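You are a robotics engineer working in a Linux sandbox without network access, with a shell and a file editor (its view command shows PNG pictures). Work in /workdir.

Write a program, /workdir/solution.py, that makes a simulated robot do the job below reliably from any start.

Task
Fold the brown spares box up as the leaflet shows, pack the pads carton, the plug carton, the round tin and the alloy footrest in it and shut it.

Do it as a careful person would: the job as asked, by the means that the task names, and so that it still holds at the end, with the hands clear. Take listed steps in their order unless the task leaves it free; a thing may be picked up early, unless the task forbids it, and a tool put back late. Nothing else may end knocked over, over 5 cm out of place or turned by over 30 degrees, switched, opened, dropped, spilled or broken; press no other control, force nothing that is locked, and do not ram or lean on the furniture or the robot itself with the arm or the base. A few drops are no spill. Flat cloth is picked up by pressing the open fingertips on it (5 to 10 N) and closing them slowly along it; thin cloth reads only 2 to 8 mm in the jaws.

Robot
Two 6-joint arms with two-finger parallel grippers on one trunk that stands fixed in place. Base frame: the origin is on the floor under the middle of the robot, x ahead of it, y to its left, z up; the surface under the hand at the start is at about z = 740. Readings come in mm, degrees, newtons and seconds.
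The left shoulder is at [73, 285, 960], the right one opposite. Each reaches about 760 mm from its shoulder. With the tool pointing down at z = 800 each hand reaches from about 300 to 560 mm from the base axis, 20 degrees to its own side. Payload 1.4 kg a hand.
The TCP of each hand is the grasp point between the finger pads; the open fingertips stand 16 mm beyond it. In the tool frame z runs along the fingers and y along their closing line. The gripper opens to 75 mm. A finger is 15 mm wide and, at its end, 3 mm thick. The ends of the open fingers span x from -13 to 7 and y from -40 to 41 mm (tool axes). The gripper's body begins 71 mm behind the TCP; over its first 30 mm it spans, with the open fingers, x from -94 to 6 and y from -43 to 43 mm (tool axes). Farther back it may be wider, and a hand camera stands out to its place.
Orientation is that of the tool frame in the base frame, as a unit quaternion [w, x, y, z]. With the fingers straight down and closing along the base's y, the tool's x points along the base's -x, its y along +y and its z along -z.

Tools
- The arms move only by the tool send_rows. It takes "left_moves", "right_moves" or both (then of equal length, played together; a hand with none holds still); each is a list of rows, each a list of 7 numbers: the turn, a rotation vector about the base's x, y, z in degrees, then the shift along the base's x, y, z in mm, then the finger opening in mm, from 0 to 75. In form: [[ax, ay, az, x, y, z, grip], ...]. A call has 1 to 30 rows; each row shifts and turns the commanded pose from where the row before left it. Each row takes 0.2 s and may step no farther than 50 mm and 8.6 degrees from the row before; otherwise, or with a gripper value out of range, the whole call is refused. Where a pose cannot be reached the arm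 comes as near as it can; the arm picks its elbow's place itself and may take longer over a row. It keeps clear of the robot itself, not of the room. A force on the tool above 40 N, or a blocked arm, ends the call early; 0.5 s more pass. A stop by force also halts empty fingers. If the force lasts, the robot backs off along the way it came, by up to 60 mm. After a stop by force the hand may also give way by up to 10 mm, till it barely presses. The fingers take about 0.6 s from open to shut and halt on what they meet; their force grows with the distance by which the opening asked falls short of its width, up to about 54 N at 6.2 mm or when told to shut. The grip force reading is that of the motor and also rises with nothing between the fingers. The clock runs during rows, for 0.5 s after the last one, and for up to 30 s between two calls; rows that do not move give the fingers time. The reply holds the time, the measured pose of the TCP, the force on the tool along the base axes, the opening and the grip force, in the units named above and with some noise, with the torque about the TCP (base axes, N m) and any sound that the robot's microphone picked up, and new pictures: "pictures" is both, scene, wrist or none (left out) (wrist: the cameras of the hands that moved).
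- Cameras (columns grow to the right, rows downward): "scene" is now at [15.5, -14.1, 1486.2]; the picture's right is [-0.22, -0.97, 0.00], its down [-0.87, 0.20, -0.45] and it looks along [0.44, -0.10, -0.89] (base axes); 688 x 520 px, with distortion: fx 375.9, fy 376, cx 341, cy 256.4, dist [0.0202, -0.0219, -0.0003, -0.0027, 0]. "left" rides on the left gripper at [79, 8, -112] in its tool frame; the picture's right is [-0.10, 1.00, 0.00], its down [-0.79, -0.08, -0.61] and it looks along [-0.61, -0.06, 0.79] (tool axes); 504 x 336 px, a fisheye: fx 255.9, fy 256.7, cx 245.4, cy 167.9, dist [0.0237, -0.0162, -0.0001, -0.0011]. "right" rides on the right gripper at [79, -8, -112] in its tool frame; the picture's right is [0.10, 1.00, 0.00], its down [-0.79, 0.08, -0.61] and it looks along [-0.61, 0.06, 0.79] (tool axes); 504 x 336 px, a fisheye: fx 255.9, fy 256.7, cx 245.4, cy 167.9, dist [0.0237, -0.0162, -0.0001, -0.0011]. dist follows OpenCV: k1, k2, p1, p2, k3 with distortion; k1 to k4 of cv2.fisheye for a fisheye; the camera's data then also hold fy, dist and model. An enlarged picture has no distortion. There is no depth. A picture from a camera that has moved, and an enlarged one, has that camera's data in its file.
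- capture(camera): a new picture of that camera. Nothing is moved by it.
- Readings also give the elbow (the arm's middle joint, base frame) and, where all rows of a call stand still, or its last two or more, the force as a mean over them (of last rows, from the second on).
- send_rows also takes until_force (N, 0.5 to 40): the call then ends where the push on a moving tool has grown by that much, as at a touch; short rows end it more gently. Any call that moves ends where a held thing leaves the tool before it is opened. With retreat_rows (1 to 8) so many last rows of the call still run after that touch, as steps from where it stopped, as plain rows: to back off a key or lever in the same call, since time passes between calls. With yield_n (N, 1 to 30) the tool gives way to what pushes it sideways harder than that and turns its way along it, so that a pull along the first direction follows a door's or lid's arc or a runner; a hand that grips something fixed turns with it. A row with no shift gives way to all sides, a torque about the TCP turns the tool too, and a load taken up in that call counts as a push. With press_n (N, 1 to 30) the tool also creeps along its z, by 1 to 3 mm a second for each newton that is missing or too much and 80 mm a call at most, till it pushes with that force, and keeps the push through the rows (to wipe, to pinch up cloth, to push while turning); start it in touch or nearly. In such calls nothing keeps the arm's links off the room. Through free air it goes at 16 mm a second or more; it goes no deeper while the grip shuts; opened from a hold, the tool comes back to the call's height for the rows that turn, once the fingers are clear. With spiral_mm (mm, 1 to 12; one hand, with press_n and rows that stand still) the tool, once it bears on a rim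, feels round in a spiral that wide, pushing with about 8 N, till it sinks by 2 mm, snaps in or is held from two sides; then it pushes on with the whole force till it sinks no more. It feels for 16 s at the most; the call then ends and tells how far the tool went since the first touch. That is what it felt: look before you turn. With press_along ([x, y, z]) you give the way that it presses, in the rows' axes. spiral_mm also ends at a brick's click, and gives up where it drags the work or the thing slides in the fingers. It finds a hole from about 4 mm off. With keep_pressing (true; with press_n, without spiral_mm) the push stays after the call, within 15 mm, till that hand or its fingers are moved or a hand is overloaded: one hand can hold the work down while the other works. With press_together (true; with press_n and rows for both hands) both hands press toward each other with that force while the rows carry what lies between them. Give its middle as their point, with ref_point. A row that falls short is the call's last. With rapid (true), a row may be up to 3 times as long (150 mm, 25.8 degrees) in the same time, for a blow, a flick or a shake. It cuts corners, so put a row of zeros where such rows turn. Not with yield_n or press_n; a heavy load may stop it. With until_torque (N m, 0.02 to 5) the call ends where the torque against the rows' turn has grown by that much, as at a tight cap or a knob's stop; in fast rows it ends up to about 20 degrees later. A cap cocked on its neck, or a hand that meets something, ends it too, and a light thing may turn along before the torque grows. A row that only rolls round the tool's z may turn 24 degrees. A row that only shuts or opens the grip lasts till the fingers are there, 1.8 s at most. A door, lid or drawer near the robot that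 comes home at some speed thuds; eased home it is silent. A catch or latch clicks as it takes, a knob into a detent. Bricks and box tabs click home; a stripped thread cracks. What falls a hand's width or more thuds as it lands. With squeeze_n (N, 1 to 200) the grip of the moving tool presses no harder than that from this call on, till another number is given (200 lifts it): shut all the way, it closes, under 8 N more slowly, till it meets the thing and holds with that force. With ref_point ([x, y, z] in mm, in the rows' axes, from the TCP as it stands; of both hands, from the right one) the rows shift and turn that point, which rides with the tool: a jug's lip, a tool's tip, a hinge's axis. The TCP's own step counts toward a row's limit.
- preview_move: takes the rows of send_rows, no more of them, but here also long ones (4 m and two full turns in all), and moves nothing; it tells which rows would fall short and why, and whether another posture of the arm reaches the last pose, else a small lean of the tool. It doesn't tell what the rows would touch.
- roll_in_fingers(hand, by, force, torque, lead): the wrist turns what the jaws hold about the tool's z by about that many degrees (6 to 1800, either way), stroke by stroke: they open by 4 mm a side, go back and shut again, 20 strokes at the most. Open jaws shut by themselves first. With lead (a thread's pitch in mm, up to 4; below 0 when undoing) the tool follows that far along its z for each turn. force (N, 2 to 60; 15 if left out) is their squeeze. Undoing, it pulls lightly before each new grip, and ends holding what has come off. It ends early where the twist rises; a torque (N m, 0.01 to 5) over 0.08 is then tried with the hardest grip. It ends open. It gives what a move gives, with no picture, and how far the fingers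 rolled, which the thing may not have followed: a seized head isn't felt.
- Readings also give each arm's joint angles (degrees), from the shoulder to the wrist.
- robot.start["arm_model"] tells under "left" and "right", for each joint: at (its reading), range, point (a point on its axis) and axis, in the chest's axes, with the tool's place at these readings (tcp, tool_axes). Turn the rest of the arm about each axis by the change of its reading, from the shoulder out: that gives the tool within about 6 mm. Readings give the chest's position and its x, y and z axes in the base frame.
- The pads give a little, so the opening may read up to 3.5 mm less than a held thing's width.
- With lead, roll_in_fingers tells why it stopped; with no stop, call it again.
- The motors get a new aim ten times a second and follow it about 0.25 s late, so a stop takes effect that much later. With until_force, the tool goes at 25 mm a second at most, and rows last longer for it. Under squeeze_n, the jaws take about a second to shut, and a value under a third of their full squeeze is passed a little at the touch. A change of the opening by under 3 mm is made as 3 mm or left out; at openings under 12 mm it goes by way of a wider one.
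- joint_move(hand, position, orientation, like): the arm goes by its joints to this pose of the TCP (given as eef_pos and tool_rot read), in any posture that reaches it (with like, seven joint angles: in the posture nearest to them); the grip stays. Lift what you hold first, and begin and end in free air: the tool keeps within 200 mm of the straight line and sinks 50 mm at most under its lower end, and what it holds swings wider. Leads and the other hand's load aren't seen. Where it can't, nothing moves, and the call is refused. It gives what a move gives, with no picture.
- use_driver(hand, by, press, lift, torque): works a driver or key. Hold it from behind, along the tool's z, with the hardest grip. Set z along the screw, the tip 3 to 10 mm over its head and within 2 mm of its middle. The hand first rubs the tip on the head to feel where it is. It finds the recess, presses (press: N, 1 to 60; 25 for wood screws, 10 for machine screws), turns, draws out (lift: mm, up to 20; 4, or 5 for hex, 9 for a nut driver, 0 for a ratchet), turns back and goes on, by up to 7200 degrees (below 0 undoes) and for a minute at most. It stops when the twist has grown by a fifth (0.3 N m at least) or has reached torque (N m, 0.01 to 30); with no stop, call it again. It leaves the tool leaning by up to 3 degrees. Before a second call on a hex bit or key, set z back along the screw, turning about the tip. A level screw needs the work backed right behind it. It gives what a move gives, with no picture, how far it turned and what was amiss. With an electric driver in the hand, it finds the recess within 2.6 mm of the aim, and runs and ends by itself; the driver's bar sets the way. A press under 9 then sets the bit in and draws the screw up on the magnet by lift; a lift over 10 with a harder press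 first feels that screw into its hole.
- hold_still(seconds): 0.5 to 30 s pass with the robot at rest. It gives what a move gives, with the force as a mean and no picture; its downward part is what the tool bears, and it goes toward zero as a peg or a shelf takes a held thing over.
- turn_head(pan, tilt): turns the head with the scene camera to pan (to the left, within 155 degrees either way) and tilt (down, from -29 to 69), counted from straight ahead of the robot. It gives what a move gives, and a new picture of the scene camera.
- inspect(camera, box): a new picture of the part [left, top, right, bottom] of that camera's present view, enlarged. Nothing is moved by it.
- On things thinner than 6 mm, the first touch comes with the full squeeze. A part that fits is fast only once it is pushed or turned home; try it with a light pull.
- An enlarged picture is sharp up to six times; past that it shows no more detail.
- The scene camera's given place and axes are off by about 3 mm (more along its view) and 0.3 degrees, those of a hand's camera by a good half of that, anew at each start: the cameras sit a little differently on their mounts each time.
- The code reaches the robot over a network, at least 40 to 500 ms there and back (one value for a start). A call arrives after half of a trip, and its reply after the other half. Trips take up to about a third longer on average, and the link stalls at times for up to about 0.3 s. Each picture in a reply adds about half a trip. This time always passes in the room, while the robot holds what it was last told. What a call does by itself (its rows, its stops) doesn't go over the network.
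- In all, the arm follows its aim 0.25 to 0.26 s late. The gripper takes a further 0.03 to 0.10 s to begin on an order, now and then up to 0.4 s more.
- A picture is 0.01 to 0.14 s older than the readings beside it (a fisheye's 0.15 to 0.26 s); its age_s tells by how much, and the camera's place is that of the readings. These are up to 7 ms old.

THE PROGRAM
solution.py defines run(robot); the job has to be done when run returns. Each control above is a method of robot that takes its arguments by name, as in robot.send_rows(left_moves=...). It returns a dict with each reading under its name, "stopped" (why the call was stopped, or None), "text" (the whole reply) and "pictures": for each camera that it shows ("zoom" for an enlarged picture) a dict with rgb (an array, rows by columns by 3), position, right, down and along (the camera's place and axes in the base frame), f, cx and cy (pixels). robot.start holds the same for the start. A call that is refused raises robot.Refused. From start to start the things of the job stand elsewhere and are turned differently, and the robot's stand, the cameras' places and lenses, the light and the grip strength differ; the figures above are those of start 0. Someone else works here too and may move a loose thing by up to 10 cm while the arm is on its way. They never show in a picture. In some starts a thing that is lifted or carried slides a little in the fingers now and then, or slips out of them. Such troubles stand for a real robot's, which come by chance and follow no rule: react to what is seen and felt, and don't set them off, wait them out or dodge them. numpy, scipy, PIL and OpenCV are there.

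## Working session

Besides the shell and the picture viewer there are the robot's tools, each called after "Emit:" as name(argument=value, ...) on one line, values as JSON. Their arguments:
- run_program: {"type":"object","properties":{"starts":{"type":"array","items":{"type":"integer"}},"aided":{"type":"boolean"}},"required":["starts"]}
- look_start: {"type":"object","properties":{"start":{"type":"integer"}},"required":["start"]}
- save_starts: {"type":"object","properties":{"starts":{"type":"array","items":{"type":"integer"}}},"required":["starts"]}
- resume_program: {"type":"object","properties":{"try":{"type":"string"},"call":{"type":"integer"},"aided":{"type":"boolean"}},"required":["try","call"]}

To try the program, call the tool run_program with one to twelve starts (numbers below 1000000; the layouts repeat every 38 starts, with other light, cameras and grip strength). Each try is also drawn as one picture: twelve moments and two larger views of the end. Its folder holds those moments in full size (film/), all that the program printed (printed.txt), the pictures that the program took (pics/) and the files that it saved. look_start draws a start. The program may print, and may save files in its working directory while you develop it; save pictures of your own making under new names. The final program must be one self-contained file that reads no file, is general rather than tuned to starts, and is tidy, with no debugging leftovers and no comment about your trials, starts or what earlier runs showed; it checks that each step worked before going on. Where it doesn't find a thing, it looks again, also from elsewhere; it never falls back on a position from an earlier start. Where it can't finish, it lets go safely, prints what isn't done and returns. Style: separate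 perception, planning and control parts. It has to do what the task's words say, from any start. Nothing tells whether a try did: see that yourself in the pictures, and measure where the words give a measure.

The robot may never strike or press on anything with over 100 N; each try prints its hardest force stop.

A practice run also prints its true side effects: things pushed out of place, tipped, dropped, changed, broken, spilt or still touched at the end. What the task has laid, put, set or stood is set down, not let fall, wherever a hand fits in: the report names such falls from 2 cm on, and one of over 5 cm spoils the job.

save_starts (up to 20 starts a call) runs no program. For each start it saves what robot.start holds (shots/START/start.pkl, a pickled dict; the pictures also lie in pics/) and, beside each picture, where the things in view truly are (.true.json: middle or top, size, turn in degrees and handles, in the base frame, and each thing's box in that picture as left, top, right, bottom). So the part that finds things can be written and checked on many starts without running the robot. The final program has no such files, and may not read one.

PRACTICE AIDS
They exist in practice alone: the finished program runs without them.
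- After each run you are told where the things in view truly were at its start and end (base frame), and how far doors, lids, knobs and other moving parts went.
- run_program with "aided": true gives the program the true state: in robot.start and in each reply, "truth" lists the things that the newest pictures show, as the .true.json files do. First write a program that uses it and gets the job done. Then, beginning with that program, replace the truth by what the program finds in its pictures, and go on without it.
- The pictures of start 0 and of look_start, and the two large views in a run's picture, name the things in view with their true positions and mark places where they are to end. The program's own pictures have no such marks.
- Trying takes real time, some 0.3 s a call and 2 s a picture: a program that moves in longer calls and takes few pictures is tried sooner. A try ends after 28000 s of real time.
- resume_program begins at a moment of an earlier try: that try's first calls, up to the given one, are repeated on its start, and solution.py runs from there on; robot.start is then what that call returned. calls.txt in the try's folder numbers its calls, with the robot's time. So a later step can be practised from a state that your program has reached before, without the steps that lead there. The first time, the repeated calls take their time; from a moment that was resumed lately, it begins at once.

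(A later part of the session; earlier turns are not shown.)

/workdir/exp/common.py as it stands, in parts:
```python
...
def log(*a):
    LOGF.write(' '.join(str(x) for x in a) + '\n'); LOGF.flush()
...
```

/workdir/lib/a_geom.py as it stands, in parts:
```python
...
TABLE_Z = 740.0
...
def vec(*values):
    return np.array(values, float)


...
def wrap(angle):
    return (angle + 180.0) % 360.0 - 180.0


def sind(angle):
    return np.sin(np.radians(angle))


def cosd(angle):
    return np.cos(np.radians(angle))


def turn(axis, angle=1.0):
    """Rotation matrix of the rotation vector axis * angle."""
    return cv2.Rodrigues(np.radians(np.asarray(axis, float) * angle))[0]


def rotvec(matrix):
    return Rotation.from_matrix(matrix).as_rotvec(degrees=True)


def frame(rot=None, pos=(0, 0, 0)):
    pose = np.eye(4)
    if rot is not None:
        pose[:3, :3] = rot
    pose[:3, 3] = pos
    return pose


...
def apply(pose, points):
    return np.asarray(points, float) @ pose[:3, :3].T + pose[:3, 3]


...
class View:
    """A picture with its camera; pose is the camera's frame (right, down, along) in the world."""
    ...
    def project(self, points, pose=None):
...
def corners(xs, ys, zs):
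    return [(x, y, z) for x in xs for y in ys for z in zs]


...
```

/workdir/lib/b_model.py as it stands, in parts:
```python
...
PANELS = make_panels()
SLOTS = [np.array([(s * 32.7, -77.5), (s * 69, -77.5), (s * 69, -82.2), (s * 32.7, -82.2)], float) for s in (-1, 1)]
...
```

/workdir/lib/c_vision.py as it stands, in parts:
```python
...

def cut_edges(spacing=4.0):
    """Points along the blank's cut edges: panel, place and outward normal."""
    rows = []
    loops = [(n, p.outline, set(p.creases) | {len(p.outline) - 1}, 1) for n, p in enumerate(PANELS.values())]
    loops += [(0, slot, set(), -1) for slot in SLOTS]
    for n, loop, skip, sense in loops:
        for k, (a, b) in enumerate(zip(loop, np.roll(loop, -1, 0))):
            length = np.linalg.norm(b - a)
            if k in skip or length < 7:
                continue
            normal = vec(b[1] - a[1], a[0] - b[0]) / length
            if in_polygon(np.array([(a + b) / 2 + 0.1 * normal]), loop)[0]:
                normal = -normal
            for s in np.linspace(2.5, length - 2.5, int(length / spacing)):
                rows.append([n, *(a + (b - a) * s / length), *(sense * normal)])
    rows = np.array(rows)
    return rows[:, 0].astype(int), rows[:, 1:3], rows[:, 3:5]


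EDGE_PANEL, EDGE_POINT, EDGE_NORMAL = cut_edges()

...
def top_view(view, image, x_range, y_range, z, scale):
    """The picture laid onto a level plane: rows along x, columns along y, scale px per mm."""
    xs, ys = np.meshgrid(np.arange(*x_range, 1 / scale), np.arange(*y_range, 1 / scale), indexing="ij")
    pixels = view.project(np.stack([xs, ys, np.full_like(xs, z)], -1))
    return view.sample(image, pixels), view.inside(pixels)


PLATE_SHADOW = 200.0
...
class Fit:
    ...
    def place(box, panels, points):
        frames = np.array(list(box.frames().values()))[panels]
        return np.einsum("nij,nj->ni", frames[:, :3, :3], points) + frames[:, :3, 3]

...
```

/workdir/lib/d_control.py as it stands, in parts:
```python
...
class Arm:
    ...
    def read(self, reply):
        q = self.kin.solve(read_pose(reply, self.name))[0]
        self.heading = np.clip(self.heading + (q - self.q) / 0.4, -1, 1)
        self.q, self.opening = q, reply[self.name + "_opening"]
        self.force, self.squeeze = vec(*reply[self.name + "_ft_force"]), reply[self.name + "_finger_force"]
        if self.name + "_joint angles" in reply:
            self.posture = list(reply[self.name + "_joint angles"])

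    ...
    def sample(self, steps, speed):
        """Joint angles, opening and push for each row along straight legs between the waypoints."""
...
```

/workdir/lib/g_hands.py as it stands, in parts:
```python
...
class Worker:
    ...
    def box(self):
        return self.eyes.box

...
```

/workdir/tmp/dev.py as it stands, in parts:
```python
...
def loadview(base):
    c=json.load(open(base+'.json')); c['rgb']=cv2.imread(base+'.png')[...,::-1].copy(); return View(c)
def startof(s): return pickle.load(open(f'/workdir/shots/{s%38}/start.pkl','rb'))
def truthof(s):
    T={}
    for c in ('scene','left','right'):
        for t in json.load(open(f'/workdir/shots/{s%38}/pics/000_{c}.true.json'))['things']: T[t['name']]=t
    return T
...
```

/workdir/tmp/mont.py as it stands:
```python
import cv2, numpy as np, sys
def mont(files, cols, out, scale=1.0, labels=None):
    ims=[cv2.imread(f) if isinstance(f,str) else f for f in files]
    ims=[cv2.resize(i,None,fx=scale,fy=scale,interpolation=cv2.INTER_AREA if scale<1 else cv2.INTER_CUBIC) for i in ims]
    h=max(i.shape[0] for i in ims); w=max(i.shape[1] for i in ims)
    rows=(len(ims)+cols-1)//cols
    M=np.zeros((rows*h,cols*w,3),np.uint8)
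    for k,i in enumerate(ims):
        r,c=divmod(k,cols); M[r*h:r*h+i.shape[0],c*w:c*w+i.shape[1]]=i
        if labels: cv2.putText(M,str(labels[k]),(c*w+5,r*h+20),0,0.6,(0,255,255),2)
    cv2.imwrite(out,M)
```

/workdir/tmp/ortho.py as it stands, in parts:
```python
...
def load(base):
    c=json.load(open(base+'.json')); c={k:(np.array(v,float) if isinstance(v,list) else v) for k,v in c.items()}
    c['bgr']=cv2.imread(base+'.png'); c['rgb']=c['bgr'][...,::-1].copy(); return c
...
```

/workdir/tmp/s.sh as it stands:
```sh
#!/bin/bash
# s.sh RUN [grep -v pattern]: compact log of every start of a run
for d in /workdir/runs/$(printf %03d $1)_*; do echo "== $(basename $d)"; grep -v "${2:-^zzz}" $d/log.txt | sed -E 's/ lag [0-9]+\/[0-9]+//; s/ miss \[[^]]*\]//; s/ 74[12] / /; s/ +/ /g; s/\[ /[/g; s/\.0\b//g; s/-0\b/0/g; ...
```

```bash
cd /workdir; tmp/s.sh 54 | head -70; ls runs/054_start0/pics | grep png
```

```text
== 054_start0
 look r False n 135 sup 0.47 box 322 24 40.6 
 look r True n 196 sup 0.94 box 322 24 40.6 
 look r False n 209 sup 0.67 box 322 24 40.6 
== 054_start1
 look r True n 289 sup 1.00 box 371 204 -21.9 
 look r True n 148 sup 0.99 box 371 204 -21.9 
 look r True n 199 sup 1.00 box 371 204 -21.9 
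 look r True n 284 sup 0.99 box 371 204 -21.9 
== 054_start11
 look r True n 312 sup 0.98 box 467 239 21.2 
 look r True n 149 sup 0.99 box 467 239 21.2 
 look r True n 278 sup 0.99 box 467 239 21.2 
 look r True n 313 sup 0.99 box 467 239 21.2 
== 054_start12
 look r True n 216 sup 0.74 box 289 141 7.5 
 look r True n 198 sup 1.00 box 289 141 7.5 
 look r True n 261 sup 0.86 box 289 141 7.5 
== 054_start18
 look r True n 310 sup 0.99 box 477 357 -23.3 
 look r True n 273 sup 0.99 box 477 357 -23.3 
 look r True n 265 sup 0.99 box 477 357 -23.3 
== 054_start24
 look r True n 294 sup 1.00 box 369 228 7.8 
 look r True n 200 sup 1.00 box 369 228 7.8 
 look r True n 293 sup 0.99 box 369 228 7.8 
== 054_start28
 look r False n 108 sup 0.40 box 263 193 -34.9 
== 054_start3
 look r True n 259 sup 0.89 box 323 178 17.8 
 look r True n 189 sup 0.95 box 323 178 17.8 
 look r True n 281 sup 0.93 box 323 178 17.8 
== 054_start30
 look r True n 312 sup 1.00 box 497 247 13 
 look r True n 176 sup 1.00 box 497 247 13 
 look r True n 229 sup 0.99 box 497 247 13 
 look r True n 325 sup 0.99 box 497 247 13 
== 054_start33
 look r True n 291 sup 1.00 box 502 116 12.5 
 look r True n 125 sup 1.00 box 502 116 12.5 
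 look r True n 229 sup 0.99 box 502 116 12.5 
 look r True n 305 sup 0.99 box 502 116 12.5 
== 054_start34
 look r True n 291 sup 0.99 box 382 110 -33.9 
 look r True n 126 sup 0.94 box 382 110 -33.9 
 look r True n 192 sup 0.96 box 382 110 -33.9 
 look r True n 287 sup 1.00 box 382 110 -33.9 
== 054_start9
 look r True n 223 sup 0.79 box 322 222 34.3 
 look r True n 228 sup 0.91 box 322 222 34.3 
 look r True n 265 sup 0.86 box 322 222 34.3 
000_left.png
000_right.png
000_scene.png
002_scene.png
003_zoom.png
004_zoom.png
005_scene.png
006_zoom.png
007_zoom.png
008_zoom.png
009_zoom.png
011_right.png
014_right.png
016_right.png
019_right.png
021_right.png
024_right.png
026_right.png
```

```bash
cd /workdir/tmp; cat > v1.py <<'E'
from dev import *
S=[0,1,3,9,11,12,18,24,28,30,33,34]
mont([f'/workdir/runs/054_start{s}/pics/004_zoom.png' for s in S[:6]],3,'o.png',0.8,S)
ims=[]
for s in (0,9,11,30):
    for k in range(6,10):
        f=f'/workdir/runs/054_start{s}/pics/{k:03d}_zoom.png'
        if os.path.exists(f): ims.append(cv2.resize(cv2.imread(f),(340,300)))
mont(ims,4,'o2.png')
for s in (0,):
  for k in (4,6): print(cv2.imread(f'/workdir/runs/054_start{s}/pics/{k:03d}_zoom.png').shape, json.load(open(f'/workdir/runs/054_start{s}/pics/{k:03d}_zoom.json'))['f'])
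E
python3 v1.py
```

```text
(516, 688, 3) 686.9
(516, 688, 3) 2696.4
```

View /workdir/tmp/o.png

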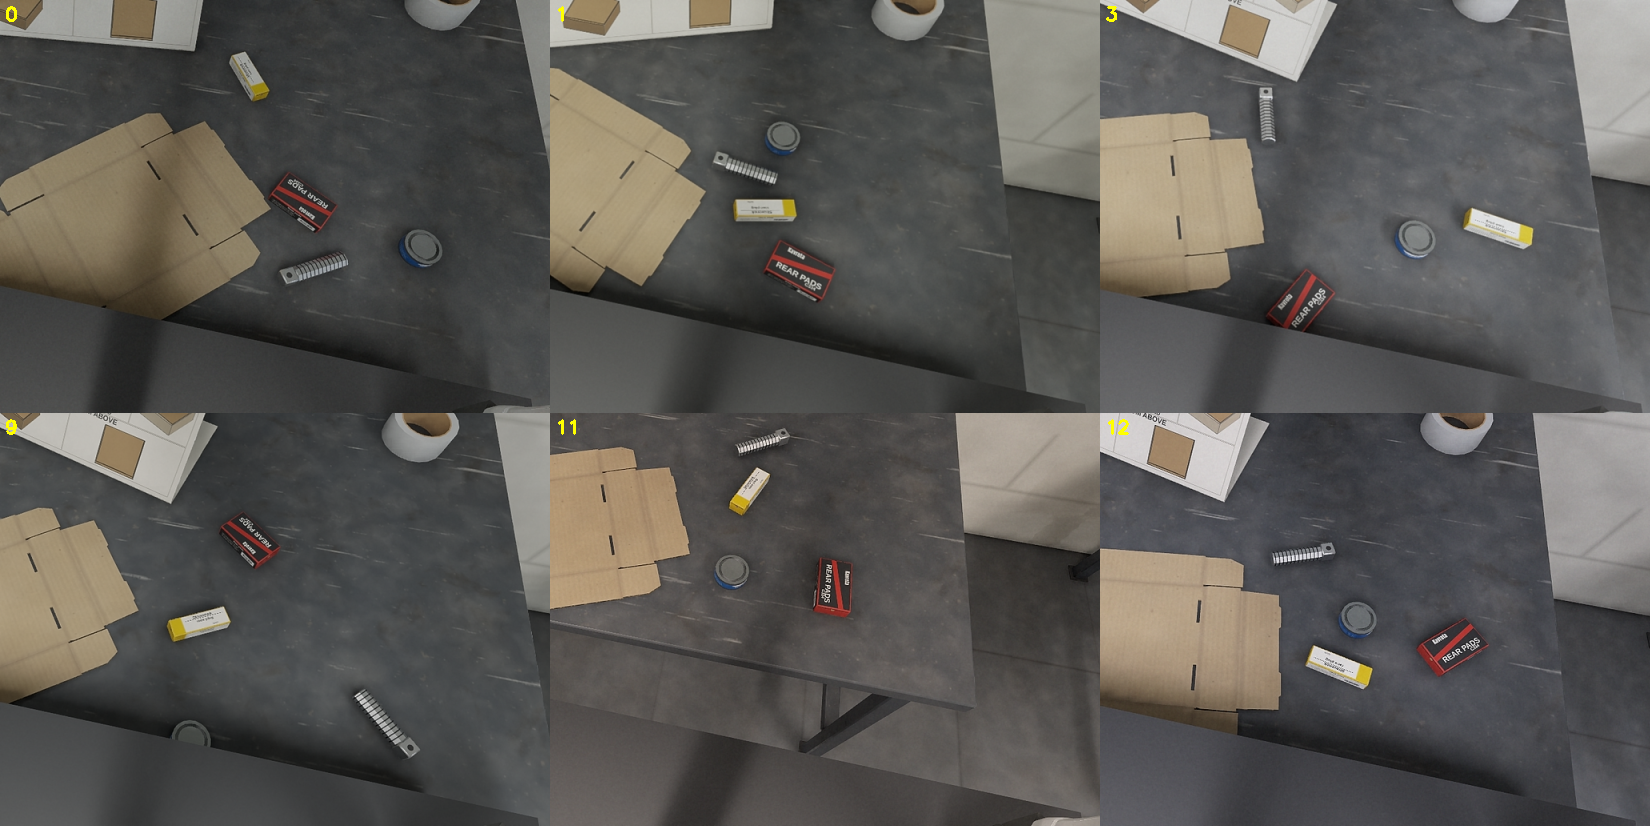

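View /workdir/tmp/o2.png

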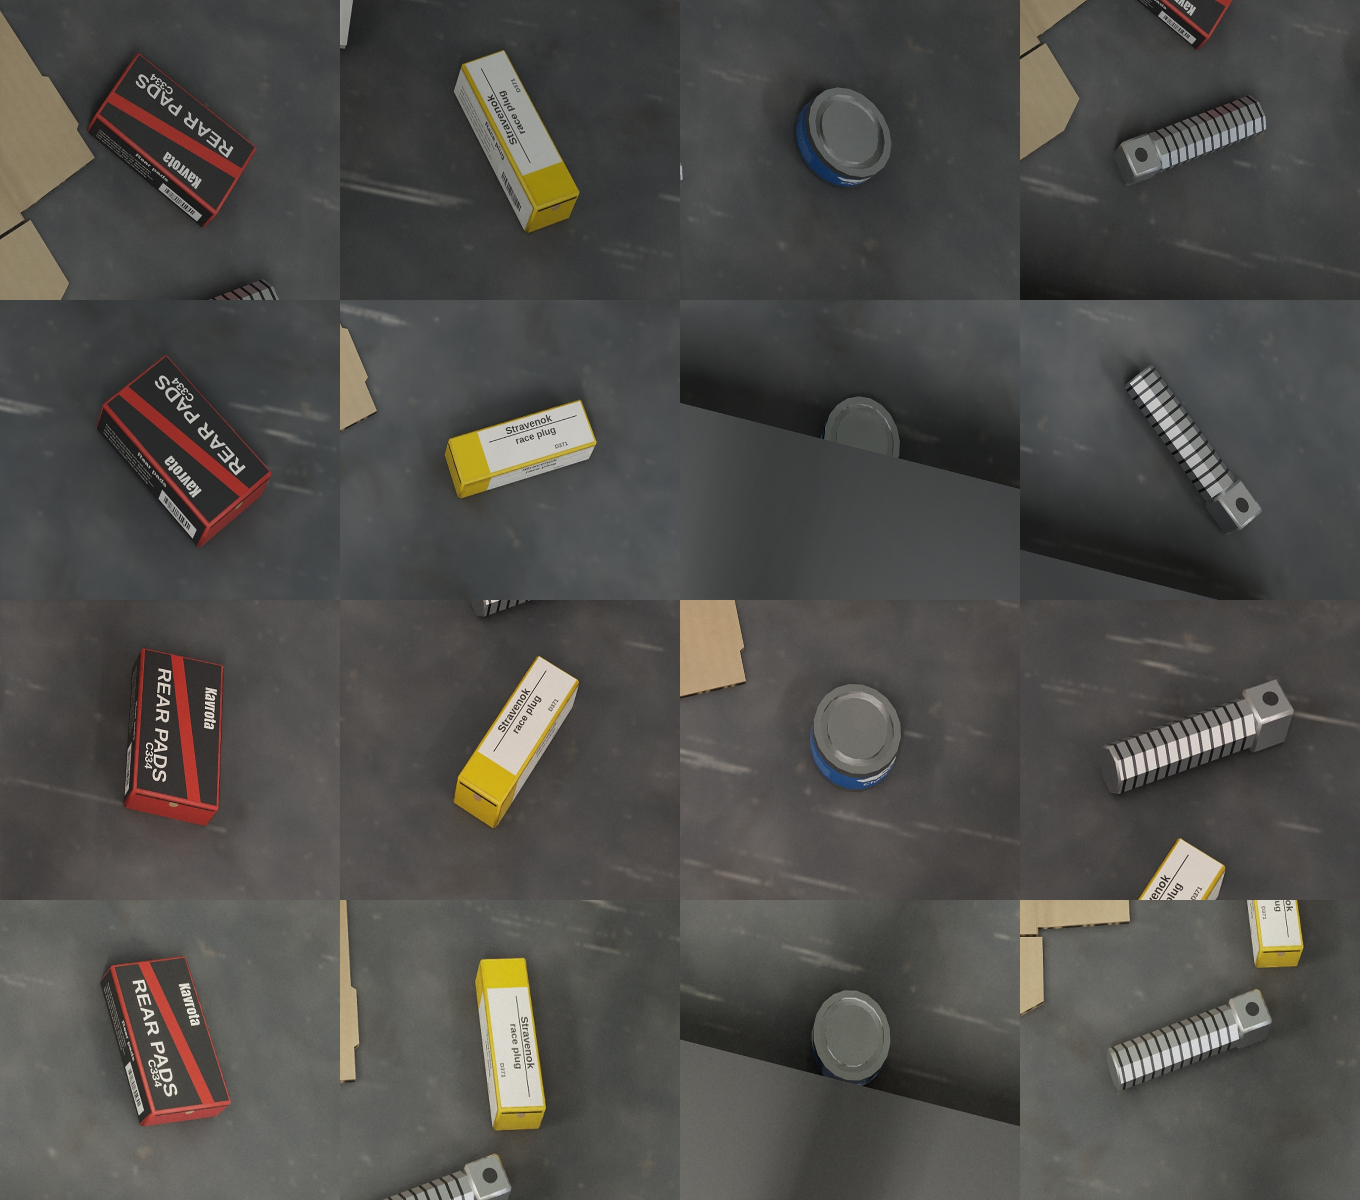

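```bash
cd /workdir/tmp; cat > v2.py <<'E'
from dev import *
S=[0,1,3,9,11,12,18,24,28,30,33,34]
N=('pads carton', 'plug carton', 'round tin', 'alloy footrest')
ims=[];W=[]
for s in S[:5]:
    d=f'/workdir/runs/054_start{s}'
    T={t['name']:t for t in json.load(open(d+'/truth.json'))}
    for k,n in enumerate([n for n in N if n in T]):
        v=loadview(f'{d}/pics/{6+k:03d}_zoom'); t=T[n]
        xs,ys=np.meshgrid(np.arange(-60,60,1/3),np.arange(36,-36,-1/3))
        P=apply(frame(turn(Z,t['yaw']),(*t['centre'][:2],t['foot_top_z'][1])),np.stack([xs,ys,0*xs],-1))
        ims.append(v.sample(v.rgb,v.project(P))[...,::-1].copy())
    if len(ims)%4: ims.append(0*ims[0])
mont(ims,4,'o.png')
for s in (0,3,11):
    d=f'/workdir/runs/054_start{s}'
    P=pickle.load(open(d+'/poses.pkl','rb'))
    for n,c,vp,tp in P:
        f=[f for f in (f'{d}/pics/{c+k:03d}_right.png' for k in (0,1,-1)) if os.path.exists(f)]
        W.append(f[0])
mont(W,4,'o2.png',0.8)
E
python3 v2.py
```

```text
(no output)
```

View /workdir/tmp/o.png

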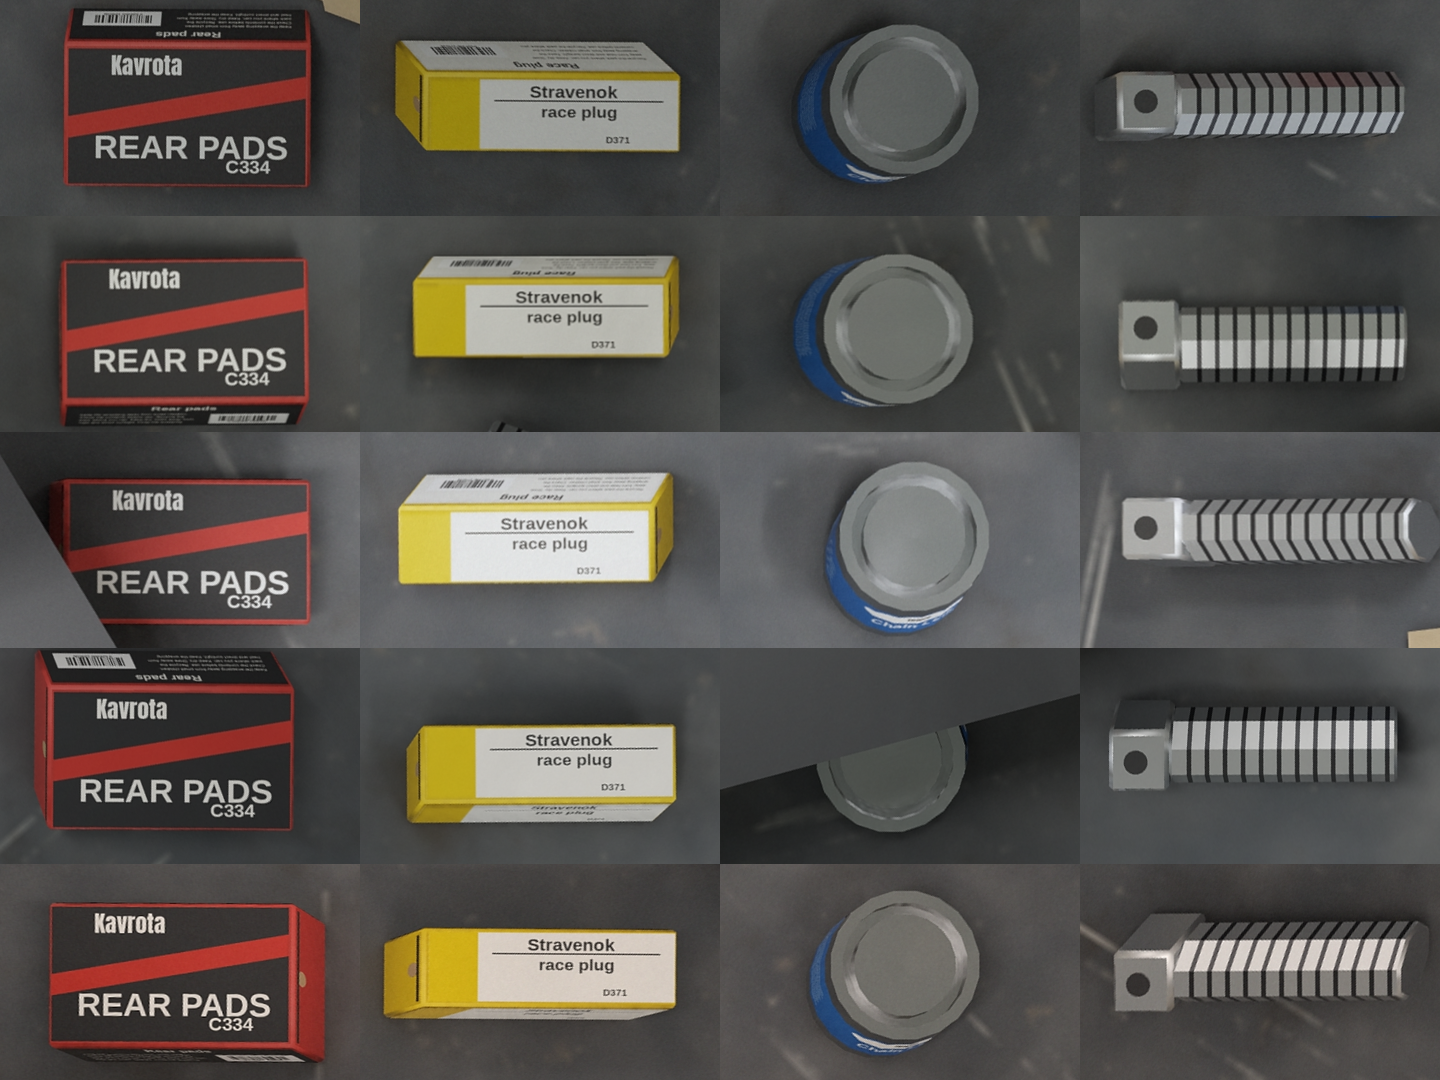

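View /workdir/tmp/o2.png

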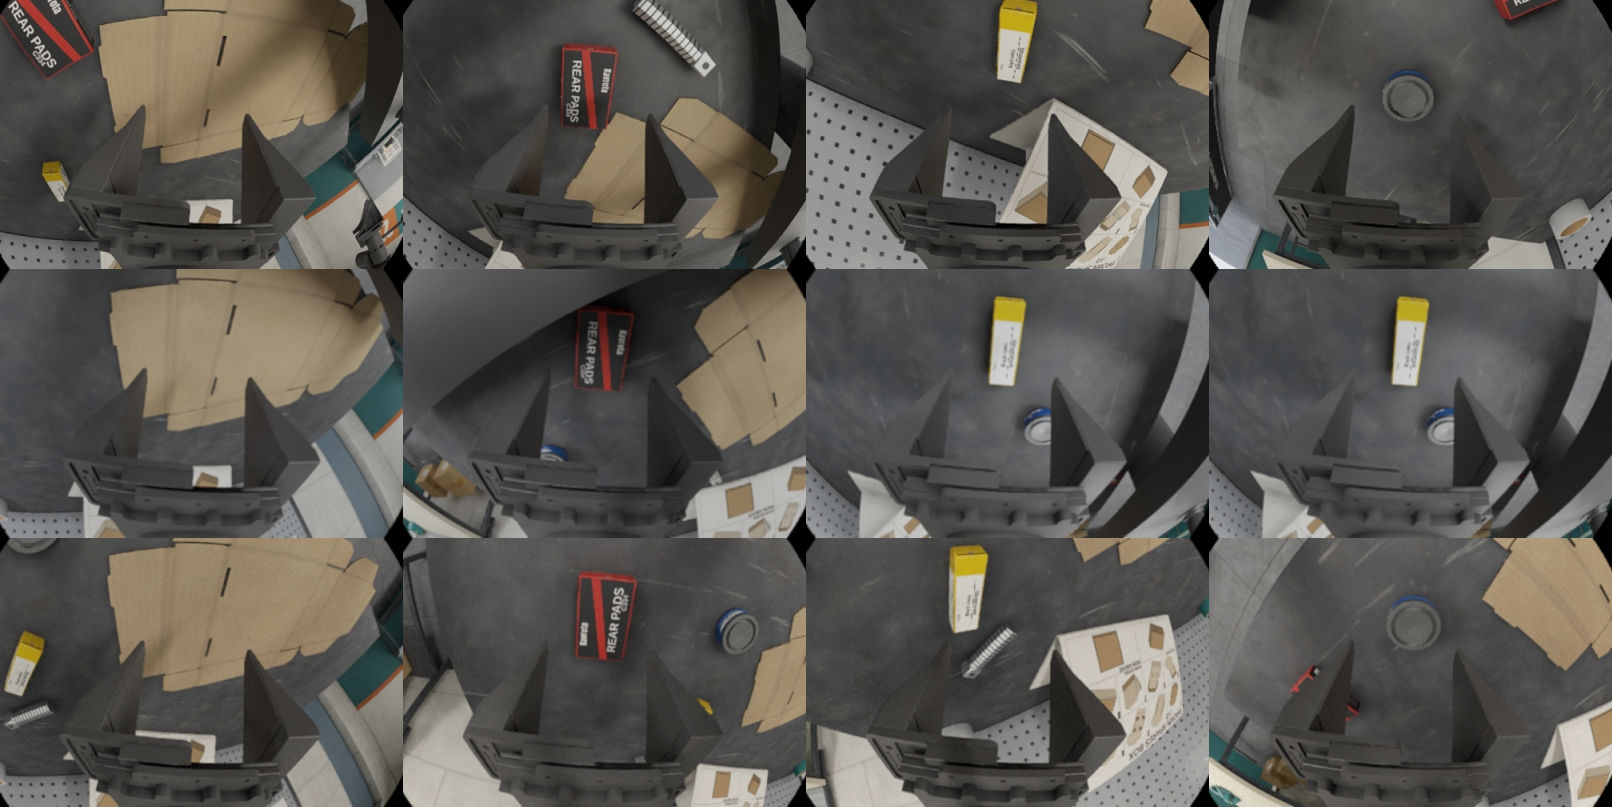

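```bash
cd /workdir; cat >> lib/b_model.py <<'E'


# ======================================================================
# The things to pack, and the leaflet
# ======================================================================

def rectangle(x0, x1, y0, y1):
    return np.array([(x0, y0), (x1, y0), (x1, y1), (x0, y1)], float)


def circle(radius, x=0.0):
    return np.array([(x + radius * cosd(a), radius * sind(a)) for a in range(0, 360, 15)])


def sides(loop):
    return list(zip(loop, np.roll(loop, -1, 0)))


class Kind:
    """What a thing looks like from above: its edges and printed lines, and where it has its own colour.
    x runs along its length."""

    def __init__(self, name, size, lines, colour, patch):
        self.name, self.size, self.lines, self.colour, self.patch = name, vec(*size), np.array(lines, float), colour, patch
        self.round = size[0] == size[1]


BAND = np.array([(-41, -8), (41, 5.5), (41, 12.5), (-41, -1)])
KINDS = (
    Kind("pads carton", (82, 48, 21), sides(rectangle(-40.5, 40.5, -23.8, 23.8)) + sides(BAND)[::2], "red", BAND),
    Kind("plug carton", (85, 26, 20), sides(rectangle(-42.5, 42.5, -13, 13)) + [((-25.3, -13), (-25.3, 13)), ((-20, 3), (36, 3))],
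         "yellow", rectangle(-42.5, -25.3, -13, 13)),
    Kind("round tin", (48, 48, 20), sides(circle(24)) + sides(circle(19.3)) + sides(circle(16.3)), None, None),
    Kind("alloy footrest", (96, 20, 20), sides(rectangle(-48, -29.5, -9.5, 9.5)) + sides(circle(3.8, -38.7))
         + [((x, -4.5), (x, 4.5)) for x in np.arange(-26, 47, 2.0)], None, None))


class Thing:
    """One of the things to pack, as it lies on the bench or in the box."""

    def __init__(self, kind, x, y, yaw, floor=0.0):
        self.kind, self.place, self.yaw = kind, vec(x, y, TABLE_Z + floor), yaw

    @property
    def pose(self):
        return frame(turn(Z, self.yaw), self.place)

    @property
    def hull(self):
        length, width, height = self.kind.size
        outline = circle(width / 2)[::3] if self.kind.round else rectangle(-length / 2, length / 2, -width / 2, width / 2)
        return apply(self.pose, [(x, y, z) for x, y in outline for z in (0, height)])


LEAFLET_WIDTH = 420.0
LEAFLET = np.array(corners((0, 220), (-210, 210), (0,)) + corners((110,), (-210, 210), (265,)), float)
E
cat >> lib/c_vision.py <<'E'


# ======================================================================
# Perception: the things to pack, and the leaflet
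# ======================================================================

def features(rgb, scale):
    """Of a top view: each edge's direction as a doubled angle, and how red and how yellow it is."""
    image = cv2.GaussianBlur(rgb.astype(np.float32), (0, 0), 0.5 * scale)
    logs = np.log(image + 25)
    dx, dy = (cv2.Sobel(logs, cv2.CV_32F, *order) * scale / 8 for order in ((0, 1), (1, 0)))
    energy = (dx * dx + dy * dy).mean(2) + 0.03 ** 2
    r, g, b = cv2.split(logs)
    return {"edges": np.dstack([(dy * dy - dx * dx).mean(2) / energy, -2 * (dx * dy).mean(2) / energy]),
            "red": np.clip(3 * (r - np.maximum(g, b) - 0.25), 0, 1), "yellow": np.clip(3 * (g - b - 0.45), 0, 1)}


def match(kind, maps, yaw, scale):
    """How well the thing's top, turned by yaw, fits each place of a top view (1 at best)."""
    half = int(scale * (np.hypot(*kind.size[:2]) / 2 + 2))

    def grid(points):
        return np.round(16 * (points @ turn(Z, yaw)[:2, :2].T * scale + half))[..., ::-1].astype(np.int32)
    edges = np.zeros((2 * half + 1, 2 * half + 1, 2), np.float32)
    for a, b in grid(kind.lines):
        angle = 2 * np.arctan2(*(b - a))
        cv2.line(edges, a.tolist(), b.tolist(), (np.cos(angle), np.sin(angle)), 1, shift=4)
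    edges /= np.linalg.norm(edges, axis=2).sum()
    scores = cv2.filter2D(maps["edges"][..., 0], -1, edges[..., 0]) + cv2.filter2D(maps["edges"][..., 1], -1, edges[..., 1])
    if kind.colour is None:
        return scores
    patch = cv2.fillPoly(np.zeros(edges.shape[:2], np.float32), [grid(kind.patch)], 1.0, shift=4)
    return scores * (0.3 + 0.7 * cv2.filter2D(maps[kind.colour], -1, patch / patch.sum()))


def find_thing(view, kind, x_range, y_range, floor=0.0, allowed=None):
    """Search the area at every turn, then refine. Returns the Thing and how well it fits."""
    yaws, scale = np.arange(-180, 180, 5.0), 1.0
    for _ in range(2):
        x0, y0 = x_range[0] - 55, y_range[0] - 55
        rgb, seen = top_view(view, view.rgb, (x0, x_range[1] + 55), (y0, y_range[1] + 55), TABLE_Z + floor + kind.size[2], scale)
        maps, best = features(rgb, scale), None
        maps["edges"] *= seen[..., None]
        xs, ys = x0 + np.indices(seen.shape)[0] / scale, y0 + np.indices(seen.shape)[1] / scale
        ok = (x_range[0] <= xs) & (xs <= x_range[1]) & (y_range[0] <= ys) & (ys <= y_range[1])
        ok &= allowed(xs, ys) if allowed else True
        for yaw in [0.0] if kind.round else yaws:
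            scores = match(kind, maps, yaw, scale) * ok
            at = np.unravel_index(scores.argmax(), scores.shape)
            if best is None or scores[at] > best[1]:
                best = Thing(kind, xs[at], ys[at], yaw, floor), float(scores[at])
        x, y, _ = best[0].place
        x_range, y_range, yaws, scale = (x - 4, x + 4), (y - 4, y + 4), best[0].yaw + np.arange(-6, 6.1, 1.0), 2.0
    return best


def find_leaflet(view):
    """The leaflet as a convex point set, from the long white edge on which it stands; None if it isn't near."""
    scale, x0, y0, half = 0.25, 200.0, -500.0, 65
    rgb, _ = top_view(view, view.rgb, (x0, 1100), (y0, 900), TABLE_Z, scale)
    white = np.clip(rgb.min(2) / np.percentile(view.rgb.min(2), 97) * 4 - 2, 0, 1).astype(np.float32)
    best = None
    for yaw in np.arange(-35, 36, 1.0):
        shape = np.zeros((2 * half + 1, 2 * half + 1), np.float32)
        for (front, back, wider), value in (((-16, 16, 25), -1.0), ((0, 16, 0), 1.0)):
            loop = rectangle(front, back, -LEAFLET_WIDTH / 2 - wider, LEAFLET_WIDTH / 2 + wider) @ turn(Z, yaw)[:2, :2].T
            cv2.fillPoly(shape, [np.round(16 * (loop * scale + half))[:, ::-1].astype(np.int32)], value, shift=4)
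        _, score, _, (col, row) = cv2.minMaxLoc(cv2.filter2D(white, -1, shape / (shape > 0).sum()))
        if best is None or score > best[0]:
            best = score, frame(turn(Z, yaw), (x0 + row / scale, y0 + col / scale, TABLE_Z))
    find_leaflet.best = best  # dev
    return apply(best[1], LEAFLET) if best[0] > 0.4 else None
E
cd tmp; cat > v3.py <<'E'
from dev import *
import time
S=[0,1,3,9,11,12,18,24,28,30,33,34]
for s in S:
    d=f'/workdir/runs/054_start{s}'
    T=truthof(s); lv=np.load(d+'/level.npy')
    v=loadview(d+'/pics/004_zoom'); v.pose=lv@v.given
    t0=time.time(); out=[]
    for k in KINDS:
        th,sc=find_thing(v,k,(175,720),(-470,100)); t=T[k.name]
        far=lambda xs,ys: np.hypot(xs-t['centre'][0],ys-t['centre'][1])>45
        th2,sc2=find_thing(v,k,(175,720),(-470,100),allowed=far)
        out.append('%s %.2f/%.2f (%d %d %d)'%(k.name[:4],sc,sc2,*(th.place[:2]-t['centre'][:2]),0 if k.round else wrap(th.yaw-t['yaw'])))
    o=loadview(d+'/pics/002_scene'); o.pose=lv@o.given; find_leaflet(o); b=find_leaflet.best
    print(s,' '.join(out),'%.1fs'%(time.time()-t0),'leaf %.2f'%b[0],b[1][:2,3],round(rotvec(b[1][:3,:3])[2]),apply(b[1],(110,0,0))[:2].round(),T.get('leaflet',{}).get('centre'),T.get('leaflet',{}).get('yaw'))
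E
python3 v3.py
```

```text
0 pads 0.83/0.12 (2 4 0) plug 0.76/0.21 (2 2 0) roun 0.67/0.28 (3 2 0) allo 0.57/0.39 (1 1 -2) 29.2s leaf 0.90 [632. 180.] 6 [741. 191.] None None
1 pads 0.84/0.15 (0 1 1) plug 0.76/0.22 (-1 1 1) roun 0.74/0.34 (-1 1 0) allo 0.55/0.40 (-3 2 -3) 29.0s leaf 0.90 [652. 120.] 19 [756. 156.] None None
3 pads 0.75/0.13 (1 -2 0) plug 0.63/0.20 (1 -4 0) roun 0.63/0.25 (1 -3 0) allo 0.74/0.46 (1 -2 -1) 28.5s leaf 0.82 [652. 164.] -17 [757. 132.] None None
9 pads 0.83/0.15 (-1 0 0) plug 0.74/0.17 (-1 -3 1) roun 0.44/0.30 (1 -1 0) allo 0.61/0.41 (-2 0 1) 28.7s leaf 0.89 [632. 200.] -18 [737. 166.] None None
11 pads 0.83/0.20 (5 2 0) plug 0.80/0.24 (4 2 0) roun 0.59/0.33 (3 2 0) allo 0.51/0.37 (3 1 1) 30.5s leaf 0.90 [832. 252.] -20 [935. 214.] None None
12 pads 0.84/0.23 (-3 3 1) plug 0.75/0.21 (-4 2 1) roun 0.58/0.29 (-4 2 0) allo 0.53/0.36 (-6 1 1) 31.1s leaf 0.86 [608. 276.] -14 [715. 249.] None None
18 pads 0.83/0.14 (2 -5 0) plug 0.78/0.21 (1 -5 0) roun 0.54/0.34 (1 -7 0) allo 0.68/0.42 (1 -4 1) 31.7s leaf 0.91 [736. 308.] 0 [846. 308.] None None
24 pads 0.79/0.14 (-4 -5 0) plug 0.67/0.20 (-4 -3 0) roun 0.67/0.37 (-4 -3 0) allo 0.55/0.36 (-5 -4 0) 33.0s leaf 0.91 [764. 224.] 11 [872. 245.] None None
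28 pads 0.85/0.15 (0 -1 0) plug 0.82/0.20 (-1 0 1) roun 0.61/0.29 (-1 -2 0) allo 0.47/0.36 (-6 0 6) 34.2s leaf 0.86 [532. 160.] -3 [642. 154.] [624.0, 150.0, 873.0] -93.0
30 pads 0.80/0.18 (3 4 0) plug 0.70/0.22 (1 4 0) roun 0.62/0.35 (2 5 0) allo 0.54/0.36 (1 4 1) 31.4s leaf 0.88 [676. 188.] 8 [785. 203.] None None
33 pads 0.78/0.23 (-4 7 0) plug 0.87/0.27 (-3 7 1) roun 0.64/0.23 (-1 6 0) allo 0.63/0.40 (-4 6 -1) 28.0s leaf 0.91 [716.  92.] 7 [825. 105.] None None
34 pads 0.83/0.15 (-1 -4 -1) plug 0.87/0.27 (0 -4 0) roun 0.67/0.32 (-1 -4 0) allo 0.70/0.43 (0 -2 -1) 28.9s leaf 0.88 [636. 112.] -11 [744.  91.] None None
```

```bash
cd /workdir/tmp; cat > v4.py <<'E'
from dev import *
ims=[]
for s in range(38):
    d=f'/workdir/runs/054_start{s}'
    o=loadview(d+'/pics/002_scene') if os.path.exists(d) else View(startof(s)['pictures']['scene'])
    rgb,_=top_view(o,o.rgb,(150,800),(-650,-50),740,0.3)
    im=np.clip(rgb[::-1,::-1,::-1]*1.6,0,255).astype(np.uint8).copy()
    for y in (-300,-400,-500): c=int((-50-y)*0.3); im[::4,c]=(0,255,0)
    for x in (250,300): r=int((800-x)*0.3); im[r,::4]=(0,255,255)
    ims.append(im)
mont(ims,10,'o.png',1.0,list(range(38)))
E
python3 v4.py
```

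```text
(no output)
```

View /workdir/tmp/o.png

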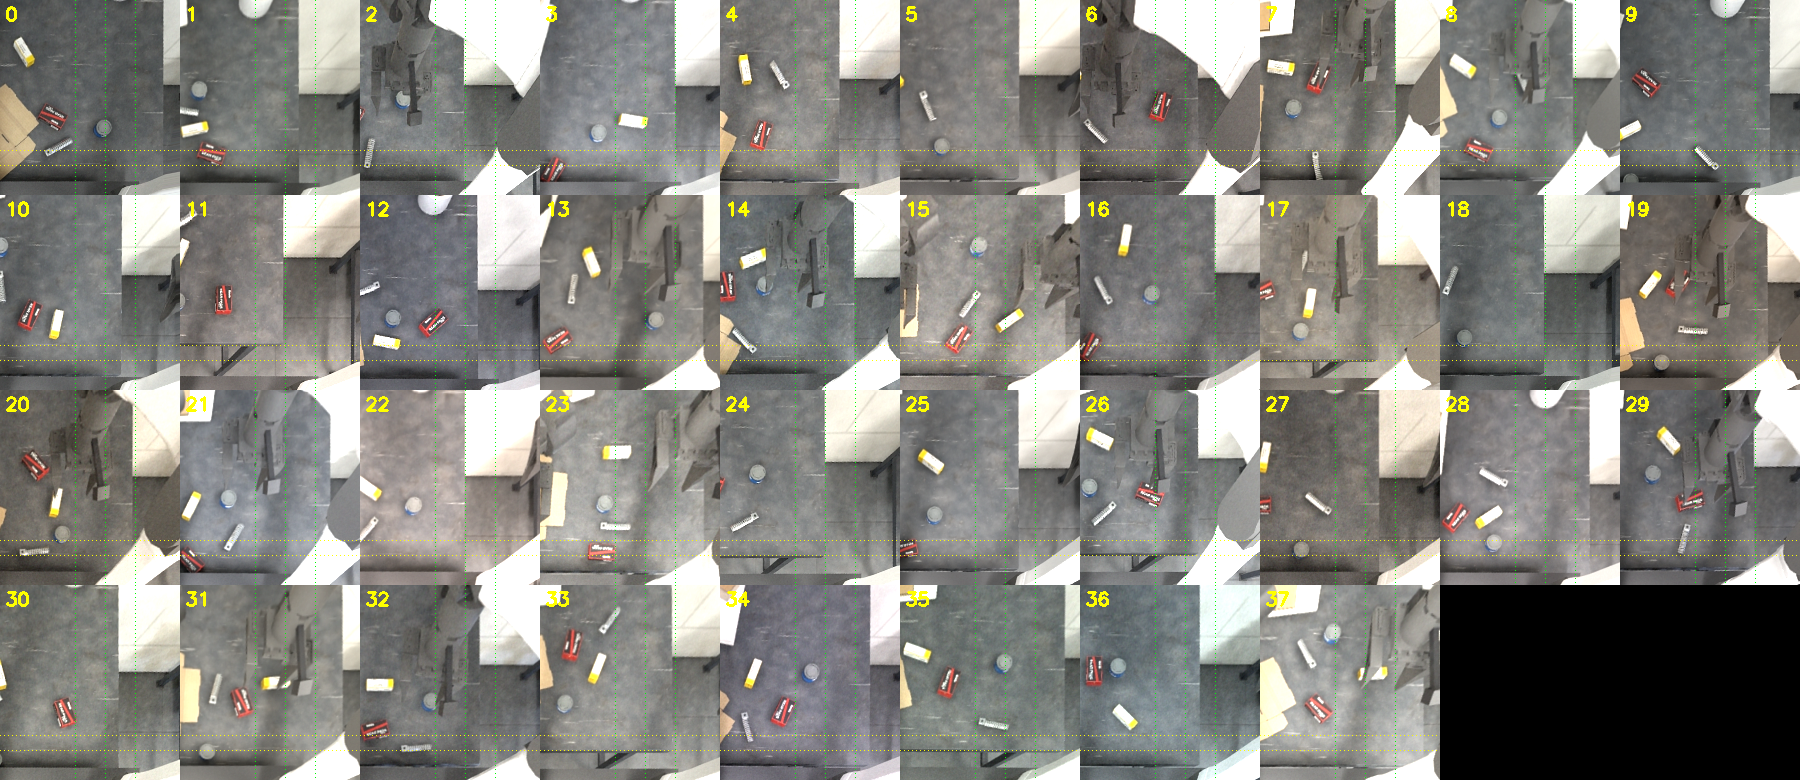

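```bash
cd /workdir; python3 - <<'E'
import re
p='lib/b_model.py'; s=open(p).read()
a=s.index('class Kind:'); b=s.index('class Thing:')
s=s[:a]+'''class Kind:
    """What a thing looks like from above, x along its length: its edges and printed lines, the patch in which it has
    its own shade, and the height at which these lie."""

    def __init__(self, name, size, level, lines, shade=None, patch=None):
        self.name, self.size, self.level, self.round = name, vec(*size), level, size[0] == size[1]
        self.lines, self.shade, self.patch = np.array(lines, float), shade, patch


BAND = np.array([(-41, -8), (41, 5.5), (41, 12.5), (-41, -1)])
PADS = Kind("pads carton", (82, 48, 21), 21, sides(rectangle(-40.5, 40.5, -23.8, 23.8)) + sides(BAND)[::2], "red", BAND)
PLUG = Kind("plug carton", (85, 26, 20), 20,
            sides(rectangle(-42.5, 42.5, -13, 13)) + [((-25.3, -13), (-25.3, 13)), ((-20, 3), (36, 3))],
            "yellow", rectangle(-42.5, -25.3, -13, 13))
TIN = Kind("round tin", (48, 48, 20), 20, sides(circle(24)) + sides(circle(19.3)) + sides(circle(16.3)))
FOOTREST = Kind("alloy footrest", (96, 20, 20), 15,
                sides(rectangle(-48, -29.5, -10, 10)) + [((x, -9), (x, 9)) for x in np.arange(-26, 47, 3.0)],
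                "ribbed", rectangle(-28, 47, -10, 10))


'''+s[b:]
s=s.replace("corners((0, 220), (-210, 210), (0,)) + corners((110,), (-210, 210), (265,))","corners((0, 185), (-210, 210), (0,)) + corners((92,), (-210, 210), (265,))")
open(p,'w').write(s)
p='lib/c_vision.py'; s=open(p).read()
s=s.replace('''and how red and how yellow it is."""''','''and how red, yellow and ribbed it is."""''')
s=s.replace('''"yellow": np.clip(3 * (g - b - 0.45), 0, 1)}''','''"yellow": np.clip(3 * (g - b - 0.45), 0, 1),
            "ribbed": cv2.GaussianBlur(np.clip(8 * np.sqrt(energy) - 0.3, 0, 1) * (np.abs(r - b) < 0.2), (0, 0), 2 * scale)}''')
s=s.replace("kind.colour","kind.shade").replace("TABLE_Z + floor + kind.size[2], scale)","TABLE_Z + floor + kind.level, scale)")
s=s.replace('''def find_leaflet(view):''','''def find_bench(view):
    """The x of the bench's front edge (or of the plate that hides it) and the y of its right end."""
    x0, y0 = PLATE_SHADOW + 15, -620.0
    grey = np.log(top_view(view, view.rgb, (x0, 760), (y0, -100), TABLE_Z, 0.5)[0].mean(2) + 25)
    grey = cv2.GaussianBlur(grey, (0, 0), 1.0)
    across = np.percentile(np.abs(grey[50:, 3:] - grey[50:, :-3]), 65, axis=0)[:150]
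    end = across.argmax() if across.max() > 0.06 else 0
    along = np.percentile(np.abs(grey[3:, end + 5:] - grey[:-3, end + 5:]), 25, axis=1)[:70]
    edge = np.nonzero(along > 0.05)[0]
    find_bench.peaks = across.max(), along.max(), np.median(along)  # dev
    return x0 + (2 * edge[-1] if len(edge) else 0), y0 + 2 * end + 3


def find_leaflet(view):''')
s=s.replace('''    loops = [(n, p.outline, set(p.creases) | {len(p.outline) - 1}, 1) for n, p in enumerate(PANELS.values())]
    loops += [(0, slot, set(), -1) for slot in SLOTS]
    for n, loop, skip, sense in loops:
        for k, (a, b) in enumerate(zip(loop, np.roll(loop, -1, 0))):
            length = np.linalg.norm(b - a)
            if k in skip or length < 7:''','''    loops = [(n, panel.outline, 1) for n, panel in enumerate(PANELS.values())] + [(0, slot, -1) for slot in SLOTS]
    for n, loop, sense in loops:
        for a, b in sides(loop):
            length = np.linalg.norm(b - a)
            if length < 7:''')
s=s.replace('''def cut_edges(spacing=4.0):
    """Points along the blank's cut edges: panel''','''def panel_edges(spacing=4.0):
    """Points along the panels' edges: panel''').replace("= cut_edges()","= panel_edges()")
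open(p,'w').write(s)
E
cd tmp; cat > v3.py <<'E'
from dev import *
import time
S=[0,1,3,9,11,12,18,24,28,30,33,34]
KINDS=(PADS,PLUG,TIN,FOOTREST)
for s in S:
    d=f'/workdir/runs/054_start{s}'
    T=truthof(s); lv=np.load(d+'/level.npy')
    v=loadview(d+'/pics/004_zoom'); v.pose=lv@v.given
    out=[]
    for k in KINDS[3:]:
        th,sc=find_thing(v,k,(175,720),(-470,100)); t=T[k.name]
        far=lambda xs,ys: np.hypot(xs-t['centre'][0],ys-t['centre'][1])>60
        th2,sc2=find_thing(v,k,(175,720),(-470,100),allowed=far)
        out.append('%s %.2f/%.2f (%d %d %d)'%(k.name[:4],sc,sc2,*(th.place[:2]-t['centre'][:2]),0 if k.round else wrap(th.yaw-t['yaw'])))
    for n,c,vp,tp in pickle.load(open(d+'/poses.pkl','rb')):
        w=loadview(f'{d}/pics/{c+1:03d}_right') if os.path.exists(f'{d}/pics/{c+1:03d}_right.png') and 0 else None
        fs=sorted(glob.glob(d+'/pics/*_right.json')); 
        w=min((loadview(f[:-5]) for f in fs),key=lambda w:np.linalg.norm(w.given[:3,3]-vp[:3,3])); w.pose=vp
        k=[k for k in KINDS if k.name==n][0]; t=T[n]; x,y=t['centre'][:2]
        th,sc=find_thing(w,k,(x-110,x+110),(y-110,y+110))
        far=lambda xs,ys: np.hypot(xs-x,ys-y)>60
        sc2=find_thing(w,k,(x-110,x+110),(y-110,y+110),allowed=far)[1]
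        out.append('W %s %.2f/%.2f (%d %d %d)'%(k.name[:4],sc,sc2,*(th.place[:2]-t['centre'][:2]),0 if k.round else wrap(th.yaw-t['yaw'])))
    o=loadview(d+'/pics/002_scene'); o.pose=lv@o.given
    print(s,' '.join(out),find_bench(o),np.round(find_bench.peaks,2))
E
python3 v3.py
```

```text
0 allo 0.42/0.20 (4 0 0) W pads 0.82/0.10 (6 -1 0) W plug 0.83/0.28 (4 0 0) W roun 0.61/0.11 (7 -11 0) W allo 0.33/0.19 (9 -11 2) (215.0, np.float64(-593.0)) [0.49 0.01 0.01]
1 allo 0.49/0.21 (-1 1 -2) W pads 0.78/0.09 (3 0 1) W plug 0.80/0.21 (0 3 1) W roun 0.61/0.28 (0 0 0) W allo 0.43/0.18 (2 1 1) (215.0, np.float64(-445.0)) [0.38 0.04 0.01]
3 allo 0.48/0.16 (3 -3 0) W pads 0.76/0.08 (-4 -2 0) W plug 0.76/0.22 (-1 -6 0) W roun 0.69/0.22 (-1 -4 0) W allo 0.39/0.16 (5 -3 1) (215.0, np.float64(-501.0)) [0.39 0.02 0.01]
9 allo 0.52/0.24 (0 -2 2) W pads 0.82/0.09 (-3 1 0) W plug 0.80/0.23 (-1 -1 1) W allo 0.42/0.14 (2 0 0) (215.0, np.float64(-549.0)) [0.53 0.02 0.01]
11 allo 0.42/0.19 (-6 16 179) W pads 0.79/0.08 (-6 -2 0) W plug 0.78/0.21 (-4 -5 -1) W roun 0.56/0.16 (-3 1 0) W allo 0.29/0.08 (-8 -11 2) (np.float64(303.0), np.float64(-395.0)) [0.38 0.18 0.01]
12 allo 0.45/0.19 (-4 1 1) W pads 0.82/0.08 (-2 4 1) W plug 0.76/0.22 (-4 2 1) W roun 0.56/0.19 (-3 5 0) W allo 0.20/0.20 (-105 -83 59) (215.0, np.float64(-445.0)) [0.53 0.04 0.01]
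18 allo 0.49/0.21 (5 -5 1) W pads 0.84/0.13 (0 -3 0) W plug 0.80/0.23 (-2 -4 0) W roun 0.49/0.16 (-4 0 0) W allo 0.41/0.14 (2 -7 -1) (215.0, np.float64(-403.0)) [0.41 0.04 0.01]
24 allo 0.43/0.21 (-4 -4 0) W pads 0.83/0.11 (-5 -3 0) W roun 0.56/0.10 (-4 -4 0) W allo 0.31/0.16 (-5 -1 0) (np.float64(247.0), np.float64(-401.0)) [0.43 0.23 0.01]
28 allo 0.43/0.18 (-1 -1 3) W pads 0.86/0.09 (3 2 0) W plug 0.78/0.23 (2 -1 0) W roun 0.62/0.36 (-4 7 0) W allo 0.37/0.13 (2 6 -1) (215.0, np.float64(-549.0)) [0.48 0.03 0.01]
30 allo 0.47/0.20 (3 4 0) W pads 0.82/0.07 (1 5 0) W plug 0.76/0.23 (2 4 0) W roun 0.56/0.13 (3 7 0) W allo 0.31/0.07 (2 5 -1) (215.0, np.float64(-441.0)) [0.42 0.03 0.01]
33 allo 0.19/0.19 (-87 133 -67) W pads 0.76/0.11 (-14 8 0) W plug 0.77/0.22 (-4 9 1) W roun 0.60/0.24 (-4 5 0) W allo 0.27/0.09 (1 1 -3) (np.float64(249.0), np.float64(-489.0)) [0.31 0.18 0.01]
34 allo 0.49/0.18 (1 -3 0) W pads 0.80/0.10 (-3 -1 0) W plug 0.78/0.22 (0 -2 0) W roun 0.58/0.11 (1 2 0) W allo 0.44/0.20 (4 -2 0) (215.0, np.float64(-553.0)) [0.42 0.02 0.01]
```

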